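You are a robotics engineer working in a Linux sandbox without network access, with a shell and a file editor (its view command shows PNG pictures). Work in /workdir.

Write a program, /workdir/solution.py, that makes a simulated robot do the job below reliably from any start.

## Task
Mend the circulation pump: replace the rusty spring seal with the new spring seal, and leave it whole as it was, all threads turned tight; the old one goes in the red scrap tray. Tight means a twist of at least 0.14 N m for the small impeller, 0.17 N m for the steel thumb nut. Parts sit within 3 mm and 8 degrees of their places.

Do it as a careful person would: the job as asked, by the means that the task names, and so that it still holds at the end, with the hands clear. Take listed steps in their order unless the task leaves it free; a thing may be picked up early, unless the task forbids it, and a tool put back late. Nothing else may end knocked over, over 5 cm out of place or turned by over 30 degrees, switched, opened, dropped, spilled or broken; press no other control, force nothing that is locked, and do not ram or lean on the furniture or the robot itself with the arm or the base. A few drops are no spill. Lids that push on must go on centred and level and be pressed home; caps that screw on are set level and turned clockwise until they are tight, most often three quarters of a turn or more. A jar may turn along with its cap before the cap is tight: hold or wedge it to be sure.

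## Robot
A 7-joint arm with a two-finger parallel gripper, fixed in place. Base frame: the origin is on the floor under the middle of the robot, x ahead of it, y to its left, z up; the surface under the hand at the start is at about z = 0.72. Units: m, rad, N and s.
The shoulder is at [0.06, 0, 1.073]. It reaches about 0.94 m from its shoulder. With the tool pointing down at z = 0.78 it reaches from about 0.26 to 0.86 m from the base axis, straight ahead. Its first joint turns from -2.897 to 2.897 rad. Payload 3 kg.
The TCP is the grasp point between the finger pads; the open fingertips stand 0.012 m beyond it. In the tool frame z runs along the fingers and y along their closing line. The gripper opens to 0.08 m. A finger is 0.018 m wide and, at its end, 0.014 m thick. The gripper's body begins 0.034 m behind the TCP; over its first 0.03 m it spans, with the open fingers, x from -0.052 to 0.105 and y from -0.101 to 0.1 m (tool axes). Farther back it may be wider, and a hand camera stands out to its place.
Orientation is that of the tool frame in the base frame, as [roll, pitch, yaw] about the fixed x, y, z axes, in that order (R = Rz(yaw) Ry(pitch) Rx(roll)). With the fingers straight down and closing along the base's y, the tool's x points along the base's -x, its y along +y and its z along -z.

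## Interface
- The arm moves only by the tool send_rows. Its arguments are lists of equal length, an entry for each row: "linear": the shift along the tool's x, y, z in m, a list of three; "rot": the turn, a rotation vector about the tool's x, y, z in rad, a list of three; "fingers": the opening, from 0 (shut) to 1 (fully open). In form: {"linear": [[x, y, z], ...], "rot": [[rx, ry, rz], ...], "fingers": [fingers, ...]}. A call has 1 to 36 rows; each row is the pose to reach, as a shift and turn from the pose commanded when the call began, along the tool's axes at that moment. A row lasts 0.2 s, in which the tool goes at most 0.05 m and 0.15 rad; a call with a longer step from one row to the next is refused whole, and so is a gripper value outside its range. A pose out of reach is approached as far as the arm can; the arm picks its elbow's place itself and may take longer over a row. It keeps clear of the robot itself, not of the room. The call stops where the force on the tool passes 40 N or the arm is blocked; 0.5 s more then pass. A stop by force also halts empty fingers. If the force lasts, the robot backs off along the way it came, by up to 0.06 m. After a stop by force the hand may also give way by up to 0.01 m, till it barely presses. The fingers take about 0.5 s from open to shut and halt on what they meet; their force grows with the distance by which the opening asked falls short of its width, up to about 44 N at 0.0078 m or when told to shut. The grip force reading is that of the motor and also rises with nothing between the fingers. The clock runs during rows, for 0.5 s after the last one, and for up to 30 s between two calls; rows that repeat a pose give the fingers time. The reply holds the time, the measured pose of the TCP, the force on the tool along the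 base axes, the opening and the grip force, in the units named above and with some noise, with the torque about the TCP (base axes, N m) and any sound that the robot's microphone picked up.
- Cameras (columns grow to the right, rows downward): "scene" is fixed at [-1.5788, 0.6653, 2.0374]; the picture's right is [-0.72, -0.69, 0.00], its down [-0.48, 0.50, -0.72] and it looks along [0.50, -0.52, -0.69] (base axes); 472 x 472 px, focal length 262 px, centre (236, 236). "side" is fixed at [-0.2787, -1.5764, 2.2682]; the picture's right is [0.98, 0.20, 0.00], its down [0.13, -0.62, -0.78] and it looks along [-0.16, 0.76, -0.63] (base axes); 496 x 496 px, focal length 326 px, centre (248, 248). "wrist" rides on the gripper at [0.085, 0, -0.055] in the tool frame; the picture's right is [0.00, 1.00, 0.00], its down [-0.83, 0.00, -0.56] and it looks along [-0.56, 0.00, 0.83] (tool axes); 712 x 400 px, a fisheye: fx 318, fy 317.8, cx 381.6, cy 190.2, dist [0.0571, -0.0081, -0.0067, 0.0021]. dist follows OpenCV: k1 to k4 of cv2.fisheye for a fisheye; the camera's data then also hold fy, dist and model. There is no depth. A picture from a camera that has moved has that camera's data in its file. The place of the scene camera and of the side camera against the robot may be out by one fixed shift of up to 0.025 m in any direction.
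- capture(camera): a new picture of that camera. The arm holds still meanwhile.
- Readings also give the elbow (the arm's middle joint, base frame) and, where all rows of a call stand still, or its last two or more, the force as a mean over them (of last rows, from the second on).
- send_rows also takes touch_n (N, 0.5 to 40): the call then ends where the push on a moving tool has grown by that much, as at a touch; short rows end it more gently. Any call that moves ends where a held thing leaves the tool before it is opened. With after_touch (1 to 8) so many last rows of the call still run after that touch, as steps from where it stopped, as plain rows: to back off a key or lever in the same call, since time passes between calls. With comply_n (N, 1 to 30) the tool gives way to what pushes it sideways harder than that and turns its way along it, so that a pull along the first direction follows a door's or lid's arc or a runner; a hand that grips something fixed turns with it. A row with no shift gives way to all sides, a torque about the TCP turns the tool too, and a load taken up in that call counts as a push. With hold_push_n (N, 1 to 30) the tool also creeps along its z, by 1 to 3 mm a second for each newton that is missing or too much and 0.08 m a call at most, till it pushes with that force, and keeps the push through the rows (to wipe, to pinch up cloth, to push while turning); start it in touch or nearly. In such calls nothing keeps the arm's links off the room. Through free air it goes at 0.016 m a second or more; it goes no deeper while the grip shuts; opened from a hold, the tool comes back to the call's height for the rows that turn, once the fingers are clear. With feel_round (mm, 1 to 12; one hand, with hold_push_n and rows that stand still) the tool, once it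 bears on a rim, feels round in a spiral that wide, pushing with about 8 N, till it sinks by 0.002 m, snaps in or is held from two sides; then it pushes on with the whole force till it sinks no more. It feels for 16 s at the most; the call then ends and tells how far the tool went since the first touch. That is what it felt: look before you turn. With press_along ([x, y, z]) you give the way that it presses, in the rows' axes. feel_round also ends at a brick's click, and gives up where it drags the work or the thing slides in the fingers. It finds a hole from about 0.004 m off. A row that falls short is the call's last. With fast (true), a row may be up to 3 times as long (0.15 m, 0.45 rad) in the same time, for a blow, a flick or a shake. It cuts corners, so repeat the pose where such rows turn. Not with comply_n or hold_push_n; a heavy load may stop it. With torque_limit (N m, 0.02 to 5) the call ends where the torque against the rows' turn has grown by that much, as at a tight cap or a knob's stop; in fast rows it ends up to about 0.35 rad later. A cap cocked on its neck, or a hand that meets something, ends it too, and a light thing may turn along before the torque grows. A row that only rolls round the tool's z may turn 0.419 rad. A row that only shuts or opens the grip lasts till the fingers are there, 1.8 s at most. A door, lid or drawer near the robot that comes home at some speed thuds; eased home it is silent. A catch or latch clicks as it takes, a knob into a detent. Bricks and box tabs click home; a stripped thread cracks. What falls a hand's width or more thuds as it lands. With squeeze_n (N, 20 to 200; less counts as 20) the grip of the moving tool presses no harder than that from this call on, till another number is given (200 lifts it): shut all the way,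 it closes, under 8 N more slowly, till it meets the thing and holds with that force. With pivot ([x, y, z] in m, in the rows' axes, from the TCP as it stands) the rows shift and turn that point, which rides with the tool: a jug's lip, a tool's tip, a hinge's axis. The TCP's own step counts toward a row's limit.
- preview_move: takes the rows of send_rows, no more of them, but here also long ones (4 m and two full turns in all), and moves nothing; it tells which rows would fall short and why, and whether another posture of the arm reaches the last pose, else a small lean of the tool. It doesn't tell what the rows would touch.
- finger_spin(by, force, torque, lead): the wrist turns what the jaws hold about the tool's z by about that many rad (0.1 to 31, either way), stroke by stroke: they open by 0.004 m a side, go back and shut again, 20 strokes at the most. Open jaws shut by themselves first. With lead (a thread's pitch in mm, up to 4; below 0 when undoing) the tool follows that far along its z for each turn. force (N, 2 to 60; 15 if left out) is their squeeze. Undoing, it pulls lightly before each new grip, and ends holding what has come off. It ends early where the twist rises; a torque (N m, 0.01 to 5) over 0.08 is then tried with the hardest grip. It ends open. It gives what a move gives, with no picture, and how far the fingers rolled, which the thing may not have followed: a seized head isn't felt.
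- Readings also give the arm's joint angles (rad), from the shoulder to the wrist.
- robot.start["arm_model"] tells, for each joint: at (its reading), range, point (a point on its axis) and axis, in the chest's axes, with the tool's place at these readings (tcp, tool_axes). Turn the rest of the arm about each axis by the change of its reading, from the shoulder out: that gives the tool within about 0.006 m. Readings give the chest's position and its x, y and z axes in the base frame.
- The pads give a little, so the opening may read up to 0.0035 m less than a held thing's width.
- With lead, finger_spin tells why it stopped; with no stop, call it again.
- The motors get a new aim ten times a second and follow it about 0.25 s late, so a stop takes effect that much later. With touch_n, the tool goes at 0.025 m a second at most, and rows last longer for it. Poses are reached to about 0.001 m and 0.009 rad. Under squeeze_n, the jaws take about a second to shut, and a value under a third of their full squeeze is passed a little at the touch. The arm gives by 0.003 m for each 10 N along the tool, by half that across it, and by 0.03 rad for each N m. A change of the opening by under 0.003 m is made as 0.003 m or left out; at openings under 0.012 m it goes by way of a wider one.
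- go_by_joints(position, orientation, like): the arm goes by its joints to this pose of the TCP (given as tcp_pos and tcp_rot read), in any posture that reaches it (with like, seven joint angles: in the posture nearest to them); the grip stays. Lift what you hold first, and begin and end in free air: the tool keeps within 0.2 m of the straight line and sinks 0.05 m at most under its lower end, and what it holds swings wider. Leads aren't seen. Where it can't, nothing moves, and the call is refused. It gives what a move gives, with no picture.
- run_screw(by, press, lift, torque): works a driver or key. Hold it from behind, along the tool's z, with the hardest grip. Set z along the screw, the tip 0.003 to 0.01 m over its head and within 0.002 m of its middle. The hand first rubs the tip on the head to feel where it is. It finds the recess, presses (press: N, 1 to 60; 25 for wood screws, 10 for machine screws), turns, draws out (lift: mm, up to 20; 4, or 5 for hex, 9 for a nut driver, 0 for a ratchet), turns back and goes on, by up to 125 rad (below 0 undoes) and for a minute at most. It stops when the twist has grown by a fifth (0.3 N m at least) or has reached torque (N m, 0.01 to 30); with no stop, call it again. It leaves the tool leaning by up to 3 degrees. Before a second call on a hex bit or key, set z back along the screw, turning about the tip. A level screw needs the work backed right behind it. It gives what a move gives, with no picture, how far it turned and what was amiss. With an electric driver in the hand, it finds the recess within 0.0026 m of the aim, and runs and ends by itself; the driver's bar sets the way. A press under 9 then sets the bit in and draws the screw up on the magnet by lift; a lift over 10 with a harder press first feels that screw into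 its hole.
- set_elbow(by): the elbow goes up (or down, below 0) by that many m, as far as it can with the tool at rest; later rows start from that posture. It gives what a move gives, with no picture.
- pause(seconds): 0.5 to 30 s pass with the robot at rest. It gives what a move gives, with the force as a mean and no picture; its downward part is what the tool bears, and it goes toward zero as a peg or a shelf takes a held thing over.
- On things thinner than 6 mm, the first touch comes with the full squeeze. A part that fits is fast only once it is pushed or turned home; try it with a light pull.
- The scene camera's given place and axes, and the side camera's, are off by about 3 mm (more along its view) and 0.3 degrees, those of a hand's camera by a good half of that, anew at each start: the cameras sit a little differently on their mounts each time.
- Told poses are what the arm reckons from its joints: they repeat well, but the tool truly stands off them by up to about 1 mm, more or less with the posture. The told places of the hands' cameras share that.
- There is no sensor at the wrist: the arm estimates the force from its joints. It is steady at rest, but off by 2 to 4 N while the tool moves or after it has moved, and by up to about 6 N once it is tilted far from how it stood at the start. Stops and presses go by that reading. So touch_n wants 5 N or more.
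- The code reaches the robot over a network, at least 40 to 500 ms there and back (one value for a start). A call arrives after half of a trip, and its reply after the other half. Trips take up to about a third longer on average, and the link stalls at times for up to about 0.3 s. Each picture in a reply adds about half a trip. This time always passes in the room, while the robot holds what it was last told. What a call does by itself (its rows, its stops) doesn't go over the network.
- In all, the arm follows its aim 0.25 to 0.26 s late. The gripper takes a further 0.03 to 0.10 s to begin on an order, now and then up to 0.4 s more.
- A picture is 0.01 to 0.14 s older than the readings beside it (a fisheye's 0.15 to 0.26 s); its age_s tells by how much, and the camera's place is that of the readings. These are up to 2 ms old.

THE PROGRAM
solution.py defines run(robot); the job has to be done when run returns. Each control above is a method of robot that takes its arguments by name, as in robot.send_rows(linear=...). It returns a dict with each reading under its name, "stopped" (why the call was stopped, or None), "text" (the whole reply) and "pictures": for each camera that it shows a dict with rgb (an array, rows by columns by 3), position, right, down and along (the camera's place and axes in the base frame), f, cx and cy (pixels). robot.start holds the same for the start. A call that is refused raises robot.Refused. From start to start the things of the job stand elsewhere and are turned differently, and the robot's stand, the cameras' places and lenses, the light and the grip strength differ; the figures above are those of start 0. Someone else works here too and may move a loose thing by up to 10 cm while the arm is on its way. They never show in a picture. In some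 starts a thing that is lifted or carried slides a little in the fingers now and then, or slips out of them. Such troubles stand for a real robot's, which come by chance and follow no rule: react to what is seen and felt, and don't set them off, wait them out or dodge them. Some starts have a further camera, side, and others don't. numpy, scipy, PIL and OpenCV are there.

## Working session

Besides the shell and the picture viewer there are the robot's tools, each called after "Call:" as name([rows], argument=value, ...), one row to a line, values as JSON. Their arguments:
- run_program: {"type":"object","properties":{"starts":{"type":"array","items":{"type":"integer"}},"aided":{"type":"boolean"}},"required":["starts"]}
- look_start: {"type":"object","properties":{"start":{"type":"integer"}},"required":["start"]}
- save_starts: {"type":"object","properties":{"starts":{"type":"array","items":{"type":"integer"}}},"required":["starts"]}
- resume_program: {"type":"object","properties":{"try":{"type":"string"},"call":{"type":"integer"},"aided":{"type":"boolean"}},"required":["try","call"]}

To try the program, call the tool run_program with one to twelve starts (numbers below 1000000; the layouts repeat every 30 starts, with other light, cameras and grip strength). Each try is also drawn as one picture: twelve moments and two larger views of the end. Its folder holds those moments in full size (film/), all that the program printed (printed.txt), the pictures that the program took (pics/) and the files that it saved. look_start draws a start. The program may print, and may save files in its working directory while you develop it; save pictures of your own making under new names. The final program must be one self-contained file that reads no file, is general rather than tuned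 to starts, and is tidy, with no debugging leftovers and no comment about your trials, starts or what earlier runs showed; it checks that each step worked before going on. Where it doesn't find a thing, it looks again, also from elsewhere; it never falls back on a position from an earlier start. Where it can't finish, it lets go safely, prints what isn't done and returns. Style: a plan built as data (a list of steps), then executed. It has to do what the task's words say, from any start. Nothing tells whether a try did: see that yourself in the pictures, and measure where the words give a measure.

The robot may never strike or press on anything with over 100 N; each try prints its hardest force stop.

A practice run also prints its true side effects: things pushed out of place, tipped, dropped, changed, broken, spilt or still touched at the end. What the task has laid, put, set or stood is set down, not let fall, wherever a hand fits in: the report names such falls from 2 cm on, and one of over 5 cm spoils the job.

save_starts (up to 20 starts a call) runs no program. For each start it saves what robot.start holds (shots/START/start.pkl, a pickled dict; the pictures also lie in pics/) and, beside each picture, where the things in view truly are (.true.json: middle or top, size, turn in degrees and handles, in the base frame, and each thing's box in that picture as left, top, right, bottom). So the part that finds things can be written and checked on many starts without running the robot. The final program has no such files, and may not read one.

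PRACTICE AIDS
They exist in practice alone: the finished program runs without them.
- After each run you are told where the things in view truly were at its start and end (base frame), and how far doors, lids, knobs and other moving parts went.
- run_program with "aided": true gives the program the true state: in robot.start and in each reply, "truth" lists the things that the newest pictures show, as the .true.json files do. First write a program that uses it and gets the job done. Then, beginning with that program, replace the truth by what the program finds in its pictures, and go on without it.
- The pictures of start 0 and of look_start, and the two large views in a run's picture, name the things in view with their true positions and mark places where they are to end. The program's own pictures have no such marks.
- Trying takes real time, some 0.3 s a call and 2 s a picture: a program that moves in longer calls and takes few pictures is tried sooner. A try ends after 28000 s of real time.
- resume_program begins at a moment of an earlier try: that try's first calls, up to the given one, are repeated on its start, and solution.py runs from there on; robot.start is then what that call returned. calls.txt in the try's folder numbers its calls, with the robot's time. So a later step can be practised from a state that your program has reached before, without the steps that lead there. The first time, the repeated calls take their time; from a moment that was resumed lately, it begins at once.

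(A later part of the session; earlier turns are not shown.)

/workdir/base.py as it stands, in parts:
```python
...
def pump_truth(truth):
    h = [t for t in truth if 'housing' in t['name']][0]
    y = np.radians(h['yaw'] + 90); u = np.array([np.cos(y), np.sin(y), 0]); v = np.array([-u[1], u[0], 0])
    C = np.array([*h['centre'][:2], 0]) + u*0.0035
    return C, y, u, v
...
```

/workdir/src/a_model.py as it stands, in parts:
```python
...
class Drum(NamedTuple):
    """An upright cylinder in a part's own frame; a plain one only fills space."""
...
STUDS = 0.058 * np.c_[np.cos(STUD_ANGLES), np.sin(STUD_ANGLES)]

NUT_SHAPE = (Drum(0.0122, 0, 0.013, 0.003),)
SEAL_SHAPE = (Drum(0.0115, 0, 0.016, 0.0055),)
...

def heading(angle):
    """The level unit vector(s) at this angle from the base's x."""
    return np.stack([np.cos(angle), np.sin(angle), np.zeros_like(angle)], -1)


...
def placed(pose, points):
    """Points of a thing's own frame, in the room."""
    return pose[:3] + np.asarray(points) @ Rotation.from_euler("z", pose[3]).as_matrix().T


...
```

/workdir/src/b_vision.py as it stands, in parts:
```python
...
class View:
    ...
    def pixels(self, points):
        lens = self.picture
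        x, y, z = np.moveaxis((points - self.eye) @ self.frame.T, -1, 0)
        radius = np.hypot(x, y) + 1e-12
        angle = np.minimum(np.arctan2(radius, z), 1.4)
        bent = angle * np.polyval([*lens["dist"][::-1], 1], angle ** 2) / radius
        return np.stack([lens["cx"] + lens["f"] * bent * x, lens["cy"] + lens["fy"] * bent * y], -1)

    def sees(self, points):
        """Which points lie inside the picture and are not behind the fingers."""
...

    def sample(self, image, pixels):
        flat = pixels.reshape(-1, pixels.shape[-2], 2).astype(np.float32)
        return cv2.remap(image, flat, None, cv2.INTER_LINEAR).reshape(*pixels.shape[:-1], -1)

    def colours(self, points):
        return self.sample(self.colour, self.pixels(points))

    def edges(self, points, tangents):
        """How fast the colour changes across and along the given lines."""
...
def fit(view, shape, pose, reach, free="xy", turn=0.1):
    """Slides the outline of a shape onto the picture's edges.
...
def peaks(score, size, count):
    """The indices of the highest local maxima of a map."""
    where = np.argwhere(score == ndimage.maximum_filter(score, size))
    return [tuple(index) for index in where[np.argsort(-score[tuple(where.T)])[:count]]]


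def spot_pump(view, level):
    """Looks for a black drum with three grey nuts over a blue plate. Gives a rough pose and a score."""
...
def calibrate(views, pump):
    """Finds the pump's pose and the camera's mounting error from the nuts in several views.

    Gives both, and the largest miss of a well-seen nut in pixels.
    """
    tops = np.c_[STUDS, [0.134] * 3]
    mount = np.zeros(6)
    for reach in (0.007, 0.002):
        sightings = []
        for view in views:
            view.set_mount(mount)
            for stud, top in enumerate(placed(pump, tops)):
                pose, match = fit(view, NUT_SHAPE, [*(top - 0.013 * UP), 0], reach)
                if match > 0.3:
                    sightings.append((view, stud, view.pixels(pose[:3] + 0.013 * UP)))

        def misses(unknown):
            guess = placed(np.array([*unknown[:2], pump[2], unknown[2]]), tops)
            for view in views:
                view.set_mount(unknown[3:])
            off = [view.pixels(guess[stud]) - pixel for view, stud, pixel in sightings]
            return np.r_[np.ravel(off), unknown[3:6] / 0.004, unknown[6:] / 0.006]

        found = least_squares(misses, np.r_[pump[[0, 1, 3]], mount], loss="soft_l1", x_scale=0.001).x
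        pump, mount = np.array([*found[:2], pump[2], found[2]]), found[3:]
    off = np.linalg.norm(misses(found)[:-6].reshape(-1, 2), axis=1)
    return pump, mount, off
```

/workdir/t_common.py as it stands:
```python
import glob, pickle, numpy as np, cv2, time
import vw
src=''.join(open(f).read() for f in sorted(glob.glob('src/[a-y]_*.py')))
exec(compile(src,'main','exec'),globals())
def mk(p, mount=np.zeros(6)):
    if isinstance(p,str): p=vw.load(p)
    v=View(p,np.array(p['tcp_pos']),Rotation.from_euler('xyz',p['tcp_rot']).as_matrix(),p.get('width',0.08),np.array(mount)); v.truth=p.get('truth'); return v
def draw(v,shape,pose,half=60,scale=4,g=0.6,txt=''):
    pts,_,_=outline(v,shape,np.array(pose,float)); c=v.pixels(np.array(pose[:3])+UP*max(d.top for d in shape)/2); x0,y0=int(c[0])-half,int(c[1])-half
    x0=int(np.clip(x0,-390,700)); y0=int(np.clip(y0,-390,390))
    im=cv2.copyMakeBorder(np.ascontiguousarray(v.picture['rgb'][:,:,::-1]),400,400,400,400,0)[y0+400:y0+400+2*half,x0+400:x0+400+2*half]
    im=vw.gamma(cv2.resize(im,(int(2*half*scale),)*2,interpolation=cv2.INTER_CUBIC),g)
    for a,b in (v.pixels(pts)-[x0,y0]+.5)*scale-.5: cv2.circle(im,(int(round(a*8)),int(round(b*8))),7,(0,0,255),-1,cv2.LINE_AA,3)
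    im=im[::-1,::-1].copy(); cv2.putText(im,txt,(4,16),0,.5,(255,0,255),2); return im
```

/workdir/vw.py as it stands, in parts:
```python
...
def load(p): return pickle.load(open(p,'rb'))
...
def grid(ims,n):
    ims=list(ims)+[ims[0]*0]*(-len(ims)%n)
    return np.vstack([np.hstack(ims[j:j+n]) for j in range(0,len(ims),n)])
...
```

```bash
cd /workdir; sed -i 's/for reach in (0.007, 0.002):/for reach in (0.012, 0.002):/' src/b_vision.py; cat > t2.py <<'EOF'
from t_common import *
ims=[]; M={}
for d,names in [('004_start0',['pump0','pump2','pump4','pump3','pump1','pumptop','pumpside0'])]+[(f'007_start{s}',['cal0','cal1','cal3','over0']) for s in (3,14,26,27)]:
    V=[mk(f'runs/{d}/{n}.pkl') for n in names]
    C,y,u,v=vw.pump_truth(V[0].truth)
    p0=spot_pump(V[3],0.72)[0]
    for sub in (V,V[:3],V[1:]):
        t=time.time(); pump,mount,off=calibrate(sub,p0); print(d,np.round(pump,4),np.round(np.degrees(pump[3]),2),np.round(C[:2],4),np.round(mount*1000,1),np.round(off.max(),1),len(off),round(time.time()-t,2))
    pump,mount,off=calibrate(V,p0); M[d]=(pump,mount)
    for w in V[:2]:
        for top in placed(pump,np.c_[STUDS,[.121]*3]):
            pose,m=fit(w,NUT_SHAPE,[*top,0],0.003); ims.append(draw(w,NUT_SHAPE,pose,36,3.5,txt=f'{m:.2f} {np.round((pose[:2]-top[:2])*1000,1)}'))
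pickle.dump(M,open('mounts.pkl','wb'))
cv2.imwrite('v/a.png',vw.grid(ims,6))
EOF
python3 t2.py
```

```text
004_start0 [0.5558 0.2438 0.72   0.7842] 44.93 [0.5555 0.2435] [-0.8 -1.2 -2.  -1.9 -2.8  0.7] 1.0 19 0.41
004_start0 [0.5558 0.2438 0.72   0.7819] 44.8 [0.5555 0.2435] [-0.6 -1.4 -1.9 -0.7 -1.6 -1.2] 0.9 9 0.19
004_start0 [0.5557 0.2438 0.72   0.7847] 44.96 [0.5555 0.2435] [-0.7 -1.1 -2.2 -2.4 -2.   1. ] 0.9 16 0.33
007_start3 [0.5902 0.4205 0.72   0.7868] 45.08 [0.5905 0.4205] [-0.6  0.4 -3.   3.1 -3.   1.3] 1.1 11 0.22
007_start3 [0.5902 0.4205 0.72   0.7842] 44.93 [0.5905 0.4205] [-0.2  0.4 -3.   2.8 -0.1 -0.1] 0.9 9 0.17
007_start3 [0.5902 0.4205 0.72   0.7879] 45.14 [0.5905 0.4205] [-0.7  0.4 -3.2  2.8 -3.2  1.9] 1.1 8 0.15
007_start14 [0.2195 0.5651 0.72   1.573 ] 90.13 [0.22   0.5655] [-0.2  0.1  2.1  0.2 -2.6  1.2] 0.7 12 0.23
007_start14 [0.2195 0.5651 0.72   1.5709] 90.0 [0.22   0.5655] [ 0.   0.2  2.  -0.2 -0.3 -0.2] 0.7 9 0.19
007_start14 [0.2195 0.5651 0.72   1.5741] 90.19 [0.22   0.5655] [-0.3  0.1  1.9  0.3 -2.9  1.4] 0.7 9 0.19
007_start26 [0.59   0.2088 0.72   0.7828] 44.85 [0.5905 0.2085] [-2.4  1.5 -1.5  2.8 -0.3  1.9] 0.8 11 0.23
007_start26 [0.59   0.2088 0.72   0.7809] 44.74 [0.5905 0.2085] [-2.3  1.6 -1.5  2.1  0.6 -0. ] 0.7 9 0.18
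007_start26 [0.59   0.2088 0.72   0.7826] 44.84 [0.5905 0.2085] [-2.5  1.5 -1.7  2.8 -0.4  1.9] 0.8 8 0.18
007_start27 [0.6613 0.3502 0.72   0.7874] 45.11 [0.6615 0.3505] [-1.3  0.6 -1.   5.2 -4.   2.2] 1.1 12 0.23
007_start27 [0.6613 0.3502 0.72   0.7845] 44.95 [0.6615 0.3505] [-0.6  0.8 -1.1  4.1  0.3  0.1] 1.2 9 0.18
007_start27 [0.6613 0.3501 0.72   0.7866] 45.07 [0.6615 0.3505] [-1.3  1.  -1.3  3.9 -4.2  2. ] 0.8 9 0.17
```

View /workdir/v/a.png

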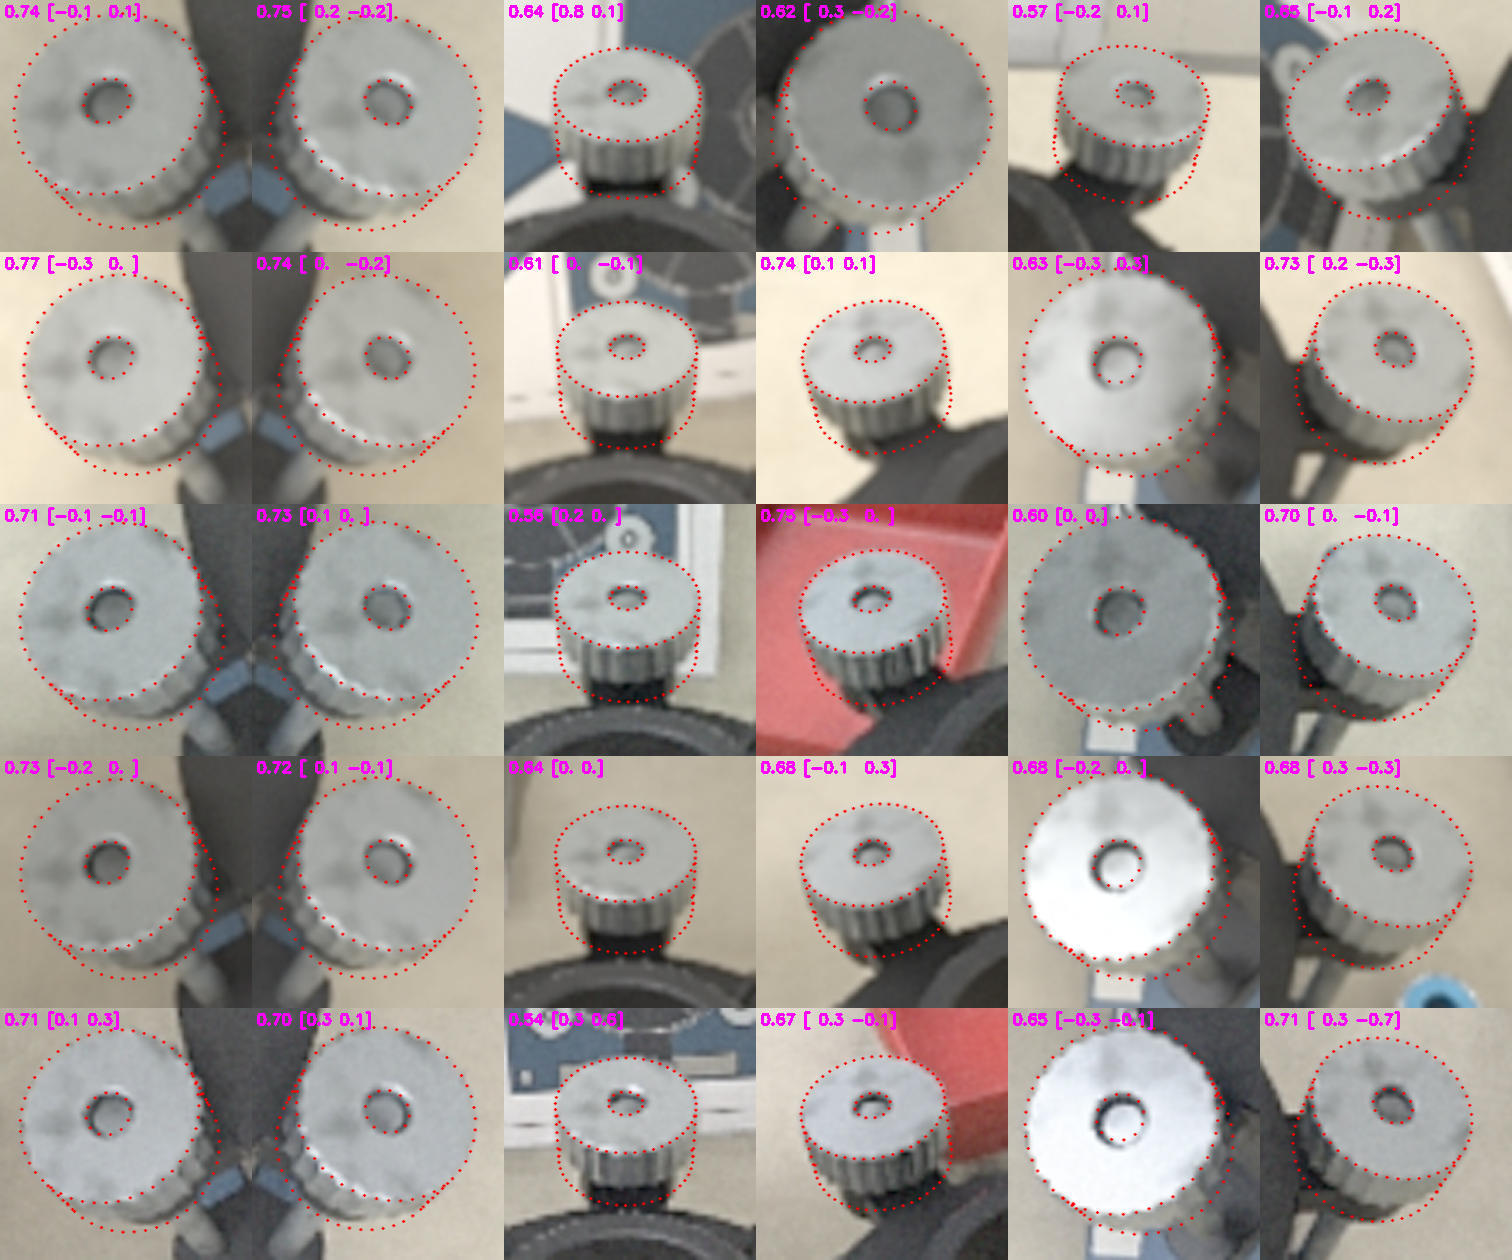

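```bash
cd /workdir; cat > t3.py <<'EOF'
from t_common import *
M=pickle.load(open('mounts.pkl','rb')); pump,mount=M['004_start0']
def scan(views,xy,z0,rs,zs,name):
    S=np.zeros((len(zs),len(rs)))
    for v in views:
        c=np.array([*xy,z0]) if not callable(xy) else np.array([*xy(v),z0(v)])
        az=np.arctan2(*(v.eye-c)[[1,0]]); ang=az+np.linspace(-1.5,1.5,40)
        P=c+rs[None,:,None,None]*heading(ang)+zs[:,None,None,None]*UP; T=np.broadcast_to(heading(ang+np.pi/2),P.shape)
        a,b=v.edges(P,T); S+=np.sqrt(np.maximum(a-.5*b,0)).mean(-1)
    S/=len(views)
    print(name,[(round(rs[j]*1000,1),round(zs[i]*1000,1),round(S[i,j],2)) for i,j in peaks(S,9,8)])
L=lambda d,ns:[mk(f'runs/{d}_start0/{n}.pkl',mount) for n in ns.split()]
rs=np.arange(.002,.05,.0002); 
P=L('004','pump0 pump1 pump2 pump3 pump4 pumptop pumpside0 pumpside1')
st=placed(pump,np.c_[STUDS,[0]*3])
for k in range(3): scan(P,st[k][:2],.841,rs[:70],np.arange(-.012,.016,.0002),'nut')
scan(P,pump[:2],.788,rs,np.arange(-.002,.085,.0002),'housing')
scan(L('008','in0 in1 in2 in3')+L('009','r0'),pump[:2],.807,rs[:160],np.arange(-.002,.035,.0002),'imp+ring')
scan(L('009','i0 i1')+L('012','j2'),pump[:2],.807,rs[:160],np.arange(-.002,.035,.0002),'imp')
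scan(L('009','s0 s1'),pump[:2],.791,rs[:70],np.arange(-.002,.035,.0002),'oldseal')
scan(L('010','s8'),pump[:2],.791,rs[:70],np.arange(-.002,.035,.0002),'seal')
ims=[]
def show(v,shape,pose,free='xy',half=70,reach=.004):
    q,m=fit(v,shape,pose,reach,free); ims.append(draw(v,shape,q,half,200/half,txt=f'{m:.2f} {np.round((q-pose)*1000,1)}'))
H=np.array([*pump[:2],.788,pump[3]])
show(P[0],HOUSING_SHAPE,H,'xyw',170); show(P[2],HOUSING_SHAPE,H,'xyw',170)
T=lambda v,n:[t for t in v.truth if n in t['name'] and 'centre' in t][0]
v=L('008','h3')[0]; show(v,HOUSING_SHAPE,np.array([*v.tcp[:2],.72,pump[3]]),'xyw',130)
v=L('012','g0')[0]; show(v,HOUSING_SHAPE,np.array([*v.tcp[:2],v.tcp[2]-.074,pump[3]]),'xyw',190)
v=L('009','i6')[0]; show(v,IMPELLER_SHAPE,np.array([*v.tcp[:2],.72,0]),half=90)
v=L('009','i4')[0]; show(v,IMPELLER_SHAPE,np.array([*v.tcp[:2],v.tcp[2]-.0335,0]),'yz',half=100)
v=L('009','r3')[0]; show(v,RING_SHAPE,np.array([*v.tcp[:2],.72,0]))
v=L('009','r2')[0]; show(v,RING_SHAPE,np.array([*v.tcp[:2],v.tcp[2]-.013,0]),'yz')
v=L('008','nut_up0')[0]; show(v,NUT_SHAPE,np.array([*v.tcp[:2],v.tcp[2]-.0155,0]),'yz',50)
v=L('010','s5')[0]; show(v,SEAL_SHAPE,np.array([*v.tcp[:2],v.tcp[2]-.0165,0]),'yz',50)
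v=L('010','s3')[0]; show(v,SEAL_SHAPE,np.array([*v.tcp[:2],v.tcp[2]-.0165,0]),'yz',50)
v=L('010','s8')[0]; show(v,SEAL_SHAPE,np.array([*pump[:2],.791,0]),half=40)
cv2.imwrite('v/a.png',vw.grid(ims,4))
EOF
python3 t3.py
```

```text
nut [(np.float64(3.4), np.float64(13.8), np.float64(0.27)), (np.float64(12.2), np.float64(4.8), np.float64(0.26)), (np.float64(12.6), np.float64(13.2), np.float64(0.25)), (np.float64(8.8), np.float64(-6.8), np.float64(0.23)), (np.float64(4.0), np.float64(-7.8), np.float64(0.11)), (np.float64(15.8), np.float64(1.2), np.float64(0.1)), (np.float64(2.4), np.float64(-6.0), np.float64(0.09)), (np.float64(2.0), np.float64(-3.4), np.float64(0.09))]
nut [(np.float64(12.2), np.float64(4.8), np.float64(0.28)), (np.float64(12.4), np.float64(12.8), np.float64(0.27)), (np.float64(9.0), np.float64(-6.0), np.float64(0.24)), (np.float64(3.4), np.float64(13.4), np.float64(0.23)), (np.float64(5.6), np.float64(-2.6), np.float64(0.18)), (np.float64(2.4), np.float64(3.6), np.float64(0.16)), (np.float64(2.6), np.float64(-9.0), np.float64(0.14)), (np.float64(15.2), np.float64(-0.2), np.float64(0.1))]
nut [(np.float64(12.6), np.float64(13.2), np.float64(0.31)), (np.float64(3.4), np.float64(13.6), np.float64(0.28)), (np.float64(12.4), np.float64(5.2), np.float64(0.28)), (np.float64(8.6), np.float64(-5.4), np.float64(0.22)), (np.float64(9.2), np.float64(-3.6), np.float64(0.22)), (np.float64(5.8), np.float64(-2.6), np.float64(0.21)), (np.float64(8.4), np.float64(0.0), np.float64(0.2)), (np.float64(5.6), np.float64(6.2), np.float64(0.2))]Traceback (most recent call last):
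  File "/workdir/t3.py", line 17, in <module>
    scan(P,pump[:2],.788,rs,np.arange(-.002,.085,.0002),'housing')
    ~~~~^^^^^^^^^^^^^^^^^^^^^^^^^^^^^^^^^^^^^^^^^^^^^^^^^^^^^^^^^^
  File "/workdir/t3.py", line 9, in scan
    a,b=v.edges(P,T); S+=np.sqrt(np.maximum(a-.5*b,0)).mean(-1)
        ~~~~~~~^^^^^
  File "main", line 139, in edges
  File "main", line 139, in <genexpr>
  File "main", line 129, in sample
cv2.error: OpenCV(4.12.0) /io/opencv/modules/imgproc/src/imgwarp.cpp:1713: error: (-215:Assertion failed) dst.cols < SHRT_MAX && dst.rows < SHRT_MAX && src.cols < SHRT_MAX && src.rows < SHRT_MAX in function 'remap'
```

View /workdir/v/a.png

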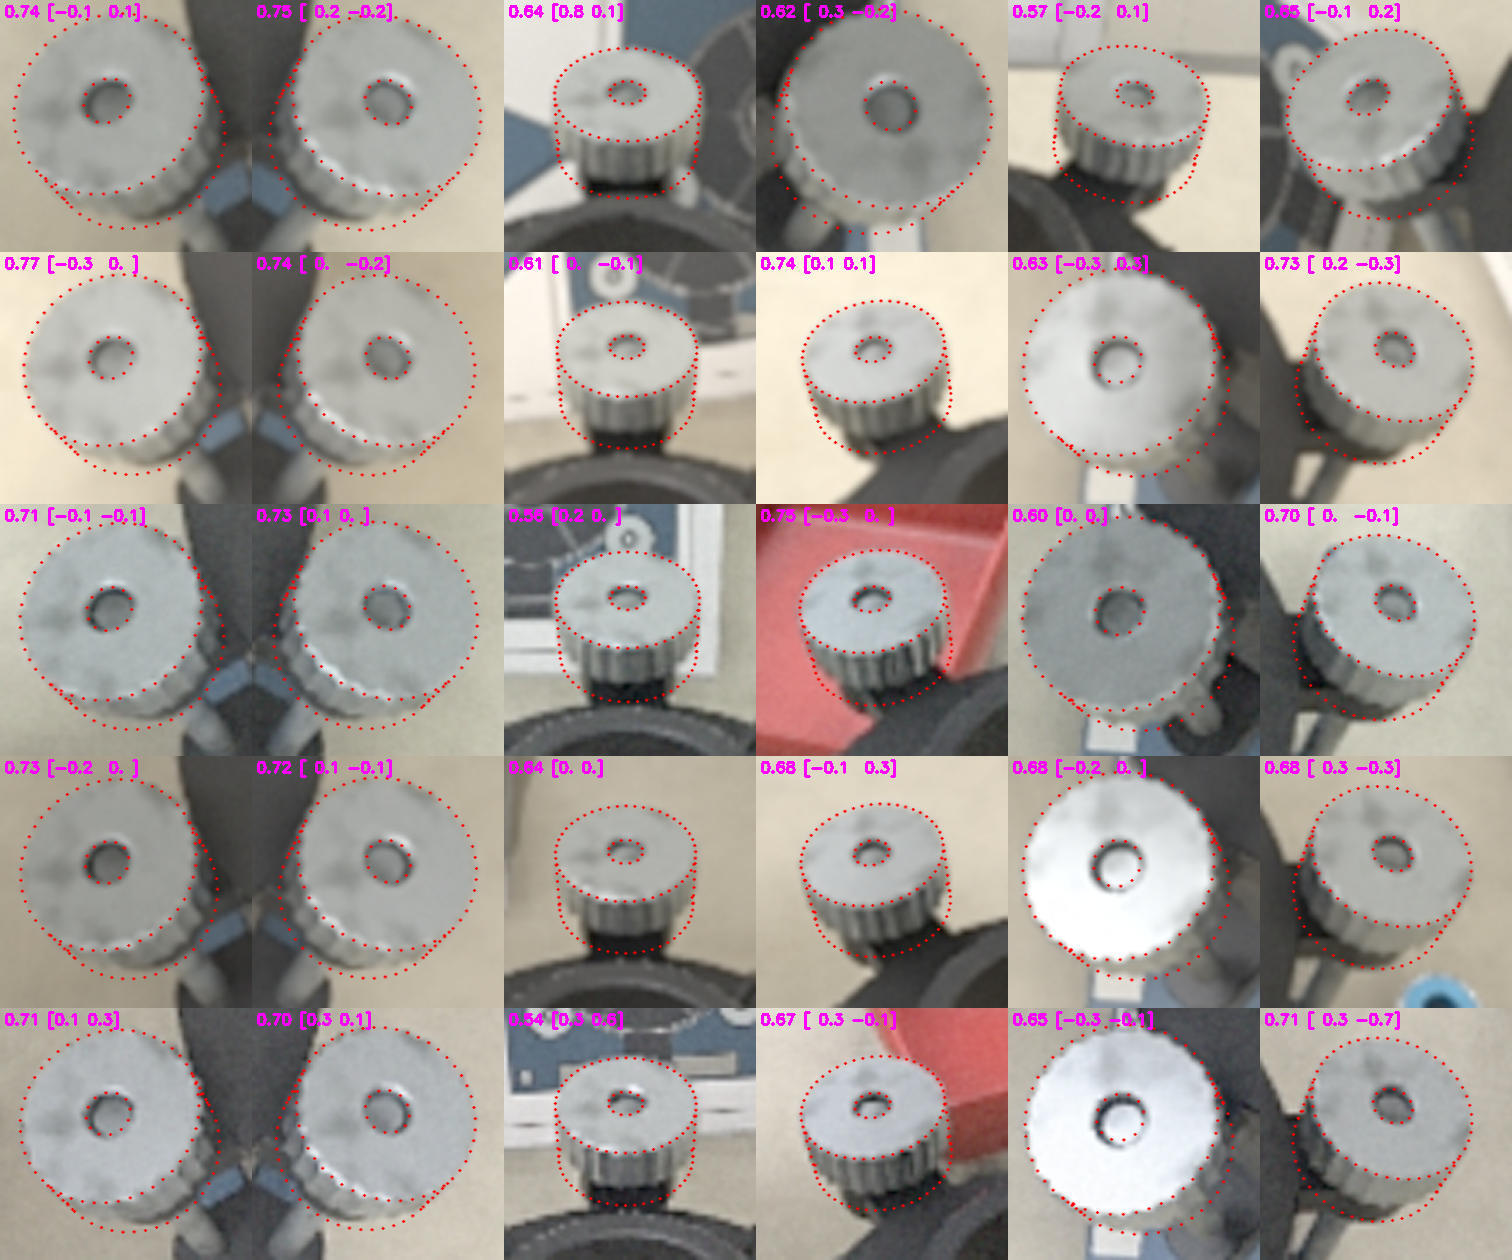

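```bash
cd /workdir; python3 - <<'EOF'
s=open('src/b_vision.py').read()
old=s[s.index("    def sample(self, image, pixels):"):s.index("    def colours(self")]
new='''    @staticmethod
    def sample(image, pixels):
        count = pixels.size // 2
        rows = np.resize(pixels.astype(np.float32), (count // 1024 + 1, 1024, 2))
        values = cv2.remap(image, rows, None, cv2.INTER_LINEAR).reshape(-1, 3)
        return values[:count].reshape(*pixels.shape[:-1], 3)

'''
open('src/b_vision.py','w').write(s.replace(old,new))
s=open('src/a_model.py').read()
s=s.replace("NUT_SHAPE = (Drum(0.0122, 0, 0.013, 0.003),)","NUT_SHAPE = (Drum(0.0124, 0.005, 0.013, 0.0033), Drum(0.0075, 0, 0.005, plain=True))")
open('src/a_model.py','w').write(s)
EOF
sed -i 's/(round(rs\[j\]\*1000,1),round(zs\[i\]\*1000,1),round(S\[i,j\],2))/"%.1f@%.1f:%.2f"%(rs[j]*1000,zs[i]*1000,S[i,j])/' t3.py; python3 t2.py | awk 'NR%3==1'; python3 t3.py
```

```text
004_start0 [0.5557 0.2438 0.72   0.7836] 44.9 [0.5555 0.2435] [-0.7 -1.2 -1.9 -1.7 -2.   0.9] 0.9 19 0.4
007_start3 [0.5903 0.4205 0.72   0.7886] 45.18 [0.5905 0.4205] [-1.   0.4 -2.8  3.4 -5.1  2.2] 0.7 11 0.21
007_start14 [0.2195 0.5652 0.72   1.5727] 90.11 [0.22   0.5655] [-0.3  0.2  2.4 -0.2 -2.3  0.4] 0.3 12 0.23
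007_start26 [0.59   0.2088 0.72   0.7836] 44.9 [0.5905 0.2085] [-2.7  1.6 -1.2  2.7 -1.9  1.9] 0.6 11 0.22
007_start27 [0.6614 0.3502 0.72   0.787 ] 45.09 [0.6615 0.3505] [-1.2  0.7 -0.7  5.1 -3.5  2.2] 0.9 12 0.22
nut ['3.2@13.4:0.27', '12.2@4.8:0.26', '12.6@13.2:0.25', '8.6@-7.2:0.23', '2.8@-10.0:0.11', '15.8@1.2:0.09', '2.4@-6.0:0.09', '2.0@-3.4:0.09']
nut ['12.0@4.4:0.28', '12.4@12.8:0.27', '9.0@-6.0:0.24', '3.4@13.6:0.23', '7.2@-1.0:0.18', '5.4@-2.6:0.18', '2.4@3.6:0.16', '2.8@-8.8:0.14']
nut ['12.6@13.2:0.31', '3.4@13.6:0.28', '12.4@5.2:0.28', '9.2@-3.6:0.23', '8.6@-5.4:0.22', '6.0@-2.4:0.21', '8.4@0.0:0.20', '5.6@6.0:0.20']
housing ['15.8@80.4:0.29', '45.4@54.2:0.23', '46.2@0.8:0.22', '6.6@13.8:0.22', '46.4@2.4:0.22', '47.8@0.8:0.20', '20.8@65.4:0.20', '12.4@69.8:0.20']
imp+ring ['11.6@31.6:0.54', '28.6@7.8:0.54', '15.2@31.4:0.47', '15.2@28.4:0.43', '19.2@21.6:0.39', '28.4@19.2:0.39', '10.8@25.2:0.36', '15.4@34.6:0.35']
imp ['28.2@7.4:0.55', '11.4@31.4:0.46', '2.8@24.8:0.37', '4.0@25.6:0.36', '6.2@27.0:0.34', '28.0@18.6:0.33', '25.2@7.0:0.25', '2.4@21.8:0.20']
oldseal ['5.0@16.2:0.53', '12.2@-2.0:0.47', '11.0@0.2:0.39', '9.8@16.0:0.35', '5.8@10.4:0.29', '11.8@14.6:0.27', '2.0@3.0:0.27', '4.8@29.6:0.26']
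seal ['9.8@16.2:0.44', '11.6@16.4:0.43', '5.4@17.6:0.42', '12.2@-1.6:0.41', '11.4@18.8:0.41', '2.0@12.6:0.38', '11.8@3.8:0.36', '2.0@35.0:0.34']
```

View /workdir/v/a.png

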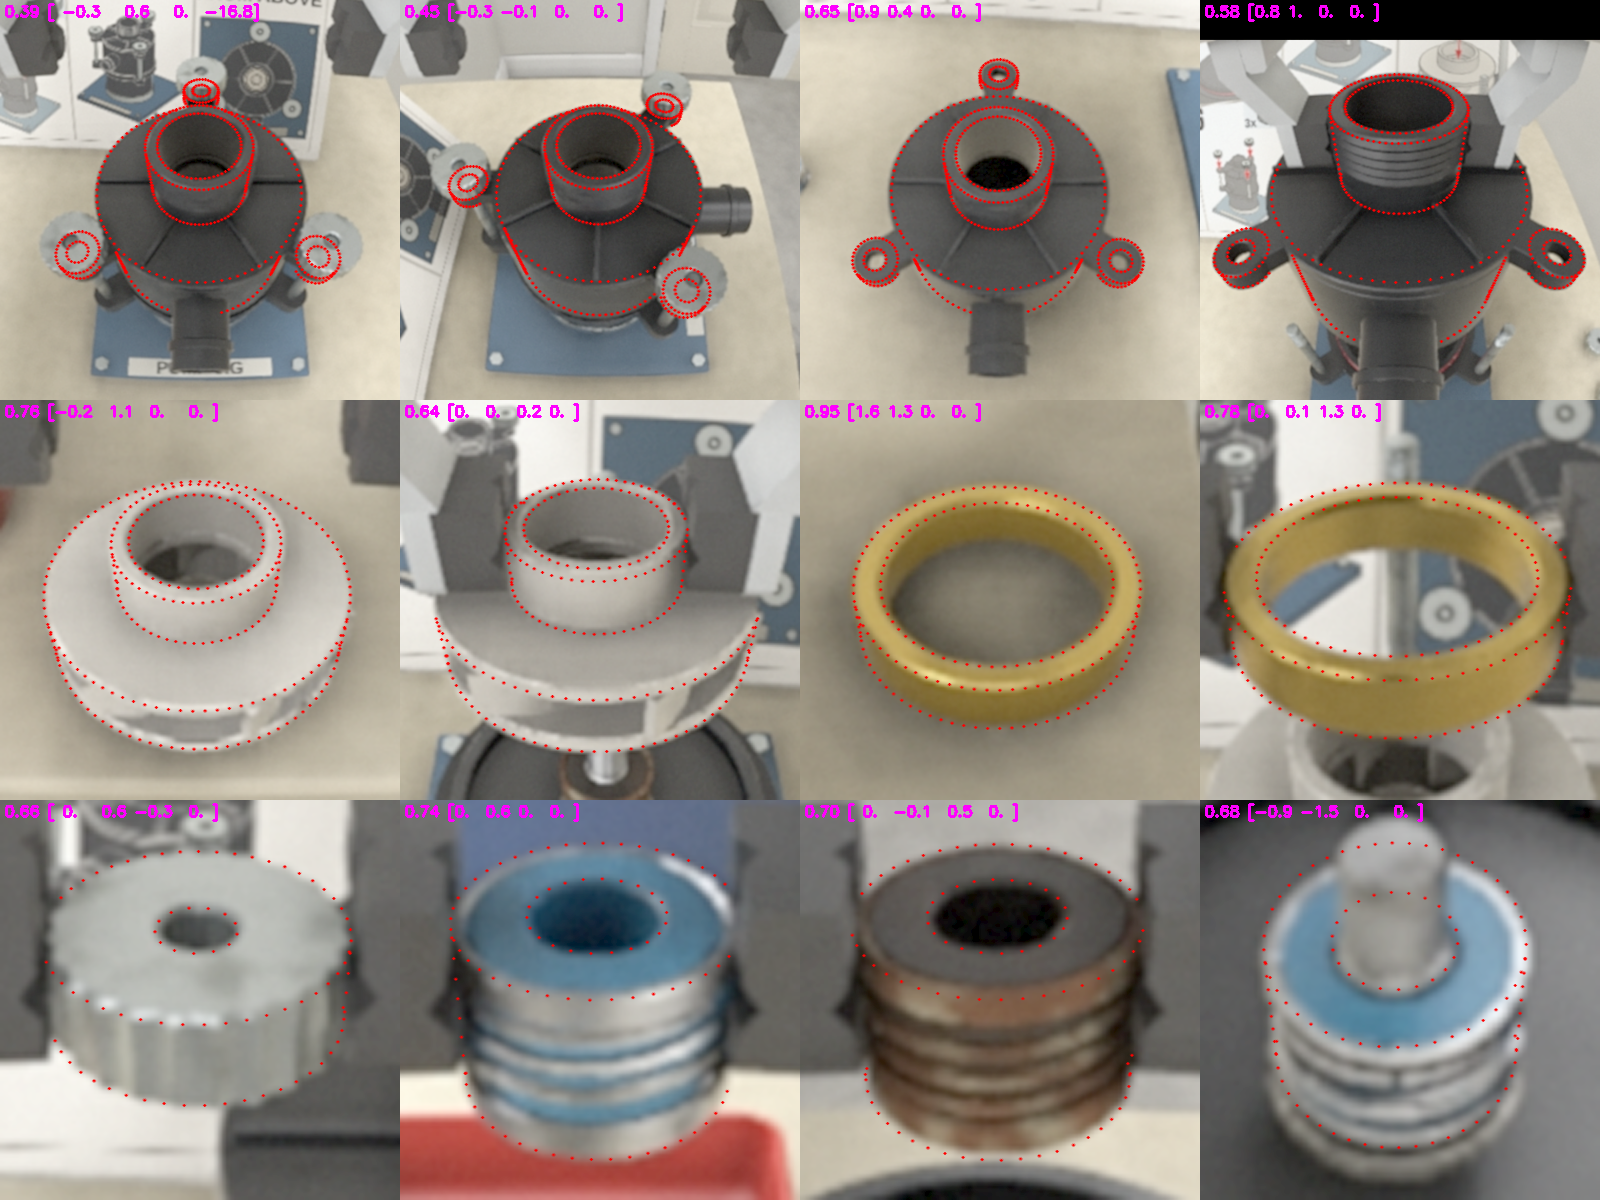

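```bash
cd /workdir; python3 - <<'EOF'
s=open('src/a_model.py').read()
a=s.index("SEAL_SHAPE"); b=s.index("def heading")
s=s[:a]+'''SEAL_SHAPE = (Drum(0.0113, 0, 0.016, 0.005),)
RING_SHAPE = (Drum(0.0193, 0, 0.008, 0.0155),)
IMPELLER_SHAPE = (Drum(0.015, 0.0205, 0.031, 0.0115), Drum(0.0282, 0.0076, 0.019))
HOUSING_SHAPE = (Drum(0.0205, 0.054, 0.080, 0.0157), Drum(0.0452, 0, 0.054),
                 *(Drum(0.009, 0.047, 0.053, 0.004, x, y) for x, y in STUDS),
                 *(Drum(0.008, 0.047, 0.053, 0, 0.86 * x, 0.86 * y, True) for x, y in STUDS),
                 *(Drum(0.011, 0.018, 0.040, 0, x, 0, True) for x in (-0.046, -0.056, -0.066)))


'''+s[b:]
open('src/a_model.py','w').write(s)
EOF
cat > t4.py <<'EOF'
from t_common import *
M=pickle.load(open('mounts.pkl','rb'))
ims=[]
for d,n,k in [('007_start3','over0',0),('007_start14','over0',0),('007_start26','cal1',0),('007_start27','over0',0),('012_start0','k0a',1),('009_start0','i6',1),('010_start0','s4',1),('016_start20','p10',2)]:
    v=mk(f'runs/{d}/{n}.pkl',M[d][1] if k==0 else M['004_start0'][1] if k==1 else np.zeros(6))
    pump=M[d][0] if k==0 else M['004_start0'][0] if k==1 else np.array([.625,.314,.72,np.pi/4])
    uu,vv=np.meshgrid(np.arange(-.12,.1,.005),np.arange(-.18,.5,.005)); P=placed(pump,np.stack([uu,vv,0*uu],-1))
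    ok=v.sees(P); ref=np.median(v.colours(P)[ok],axis=0); print(d,n,np.round(ref,2))
    c=v.colour-ref
    row=[v.picture['rgb'][:,:,::-1],cv2.applyColorMap(np.clip(128+c[...,1]*500,0,255).astype(np.uint8),cv2.COLORMAP_JET),cv2.applyColorMap(np.clip(128+c[...,2]*400,0,255).astype(np.uint8),cv2.COLORMAP_JET)]
    ims+=[cv2.resize(r[::-1,::-1],None,fx=.7,fy=.7,interpolation=cv2.INTER_AREA) for r in row]
cv2.imwrite('v/a.png',vw.grid(ims,3))
EOF
python3 t4.py
```

```text
007_start3 over0 [ 5.27  0.08 -0.21]
007_start14 over0 [ 5.22  0.01 -0.12]
007_start26 cal1 [ 5.02  0.07 -0.17]
007_start27 over0 [ 5.09  0.05 -0.13]
012_start0 k0a [ 5.15  0.04 -0.15]
009_start0 i6 [ 4.67  0.05 -0.16]
010_start0 s4 [ 4.74  0.08 -0.23]
016_start20 p10 [ 5.05  0.12 -0.26]
```

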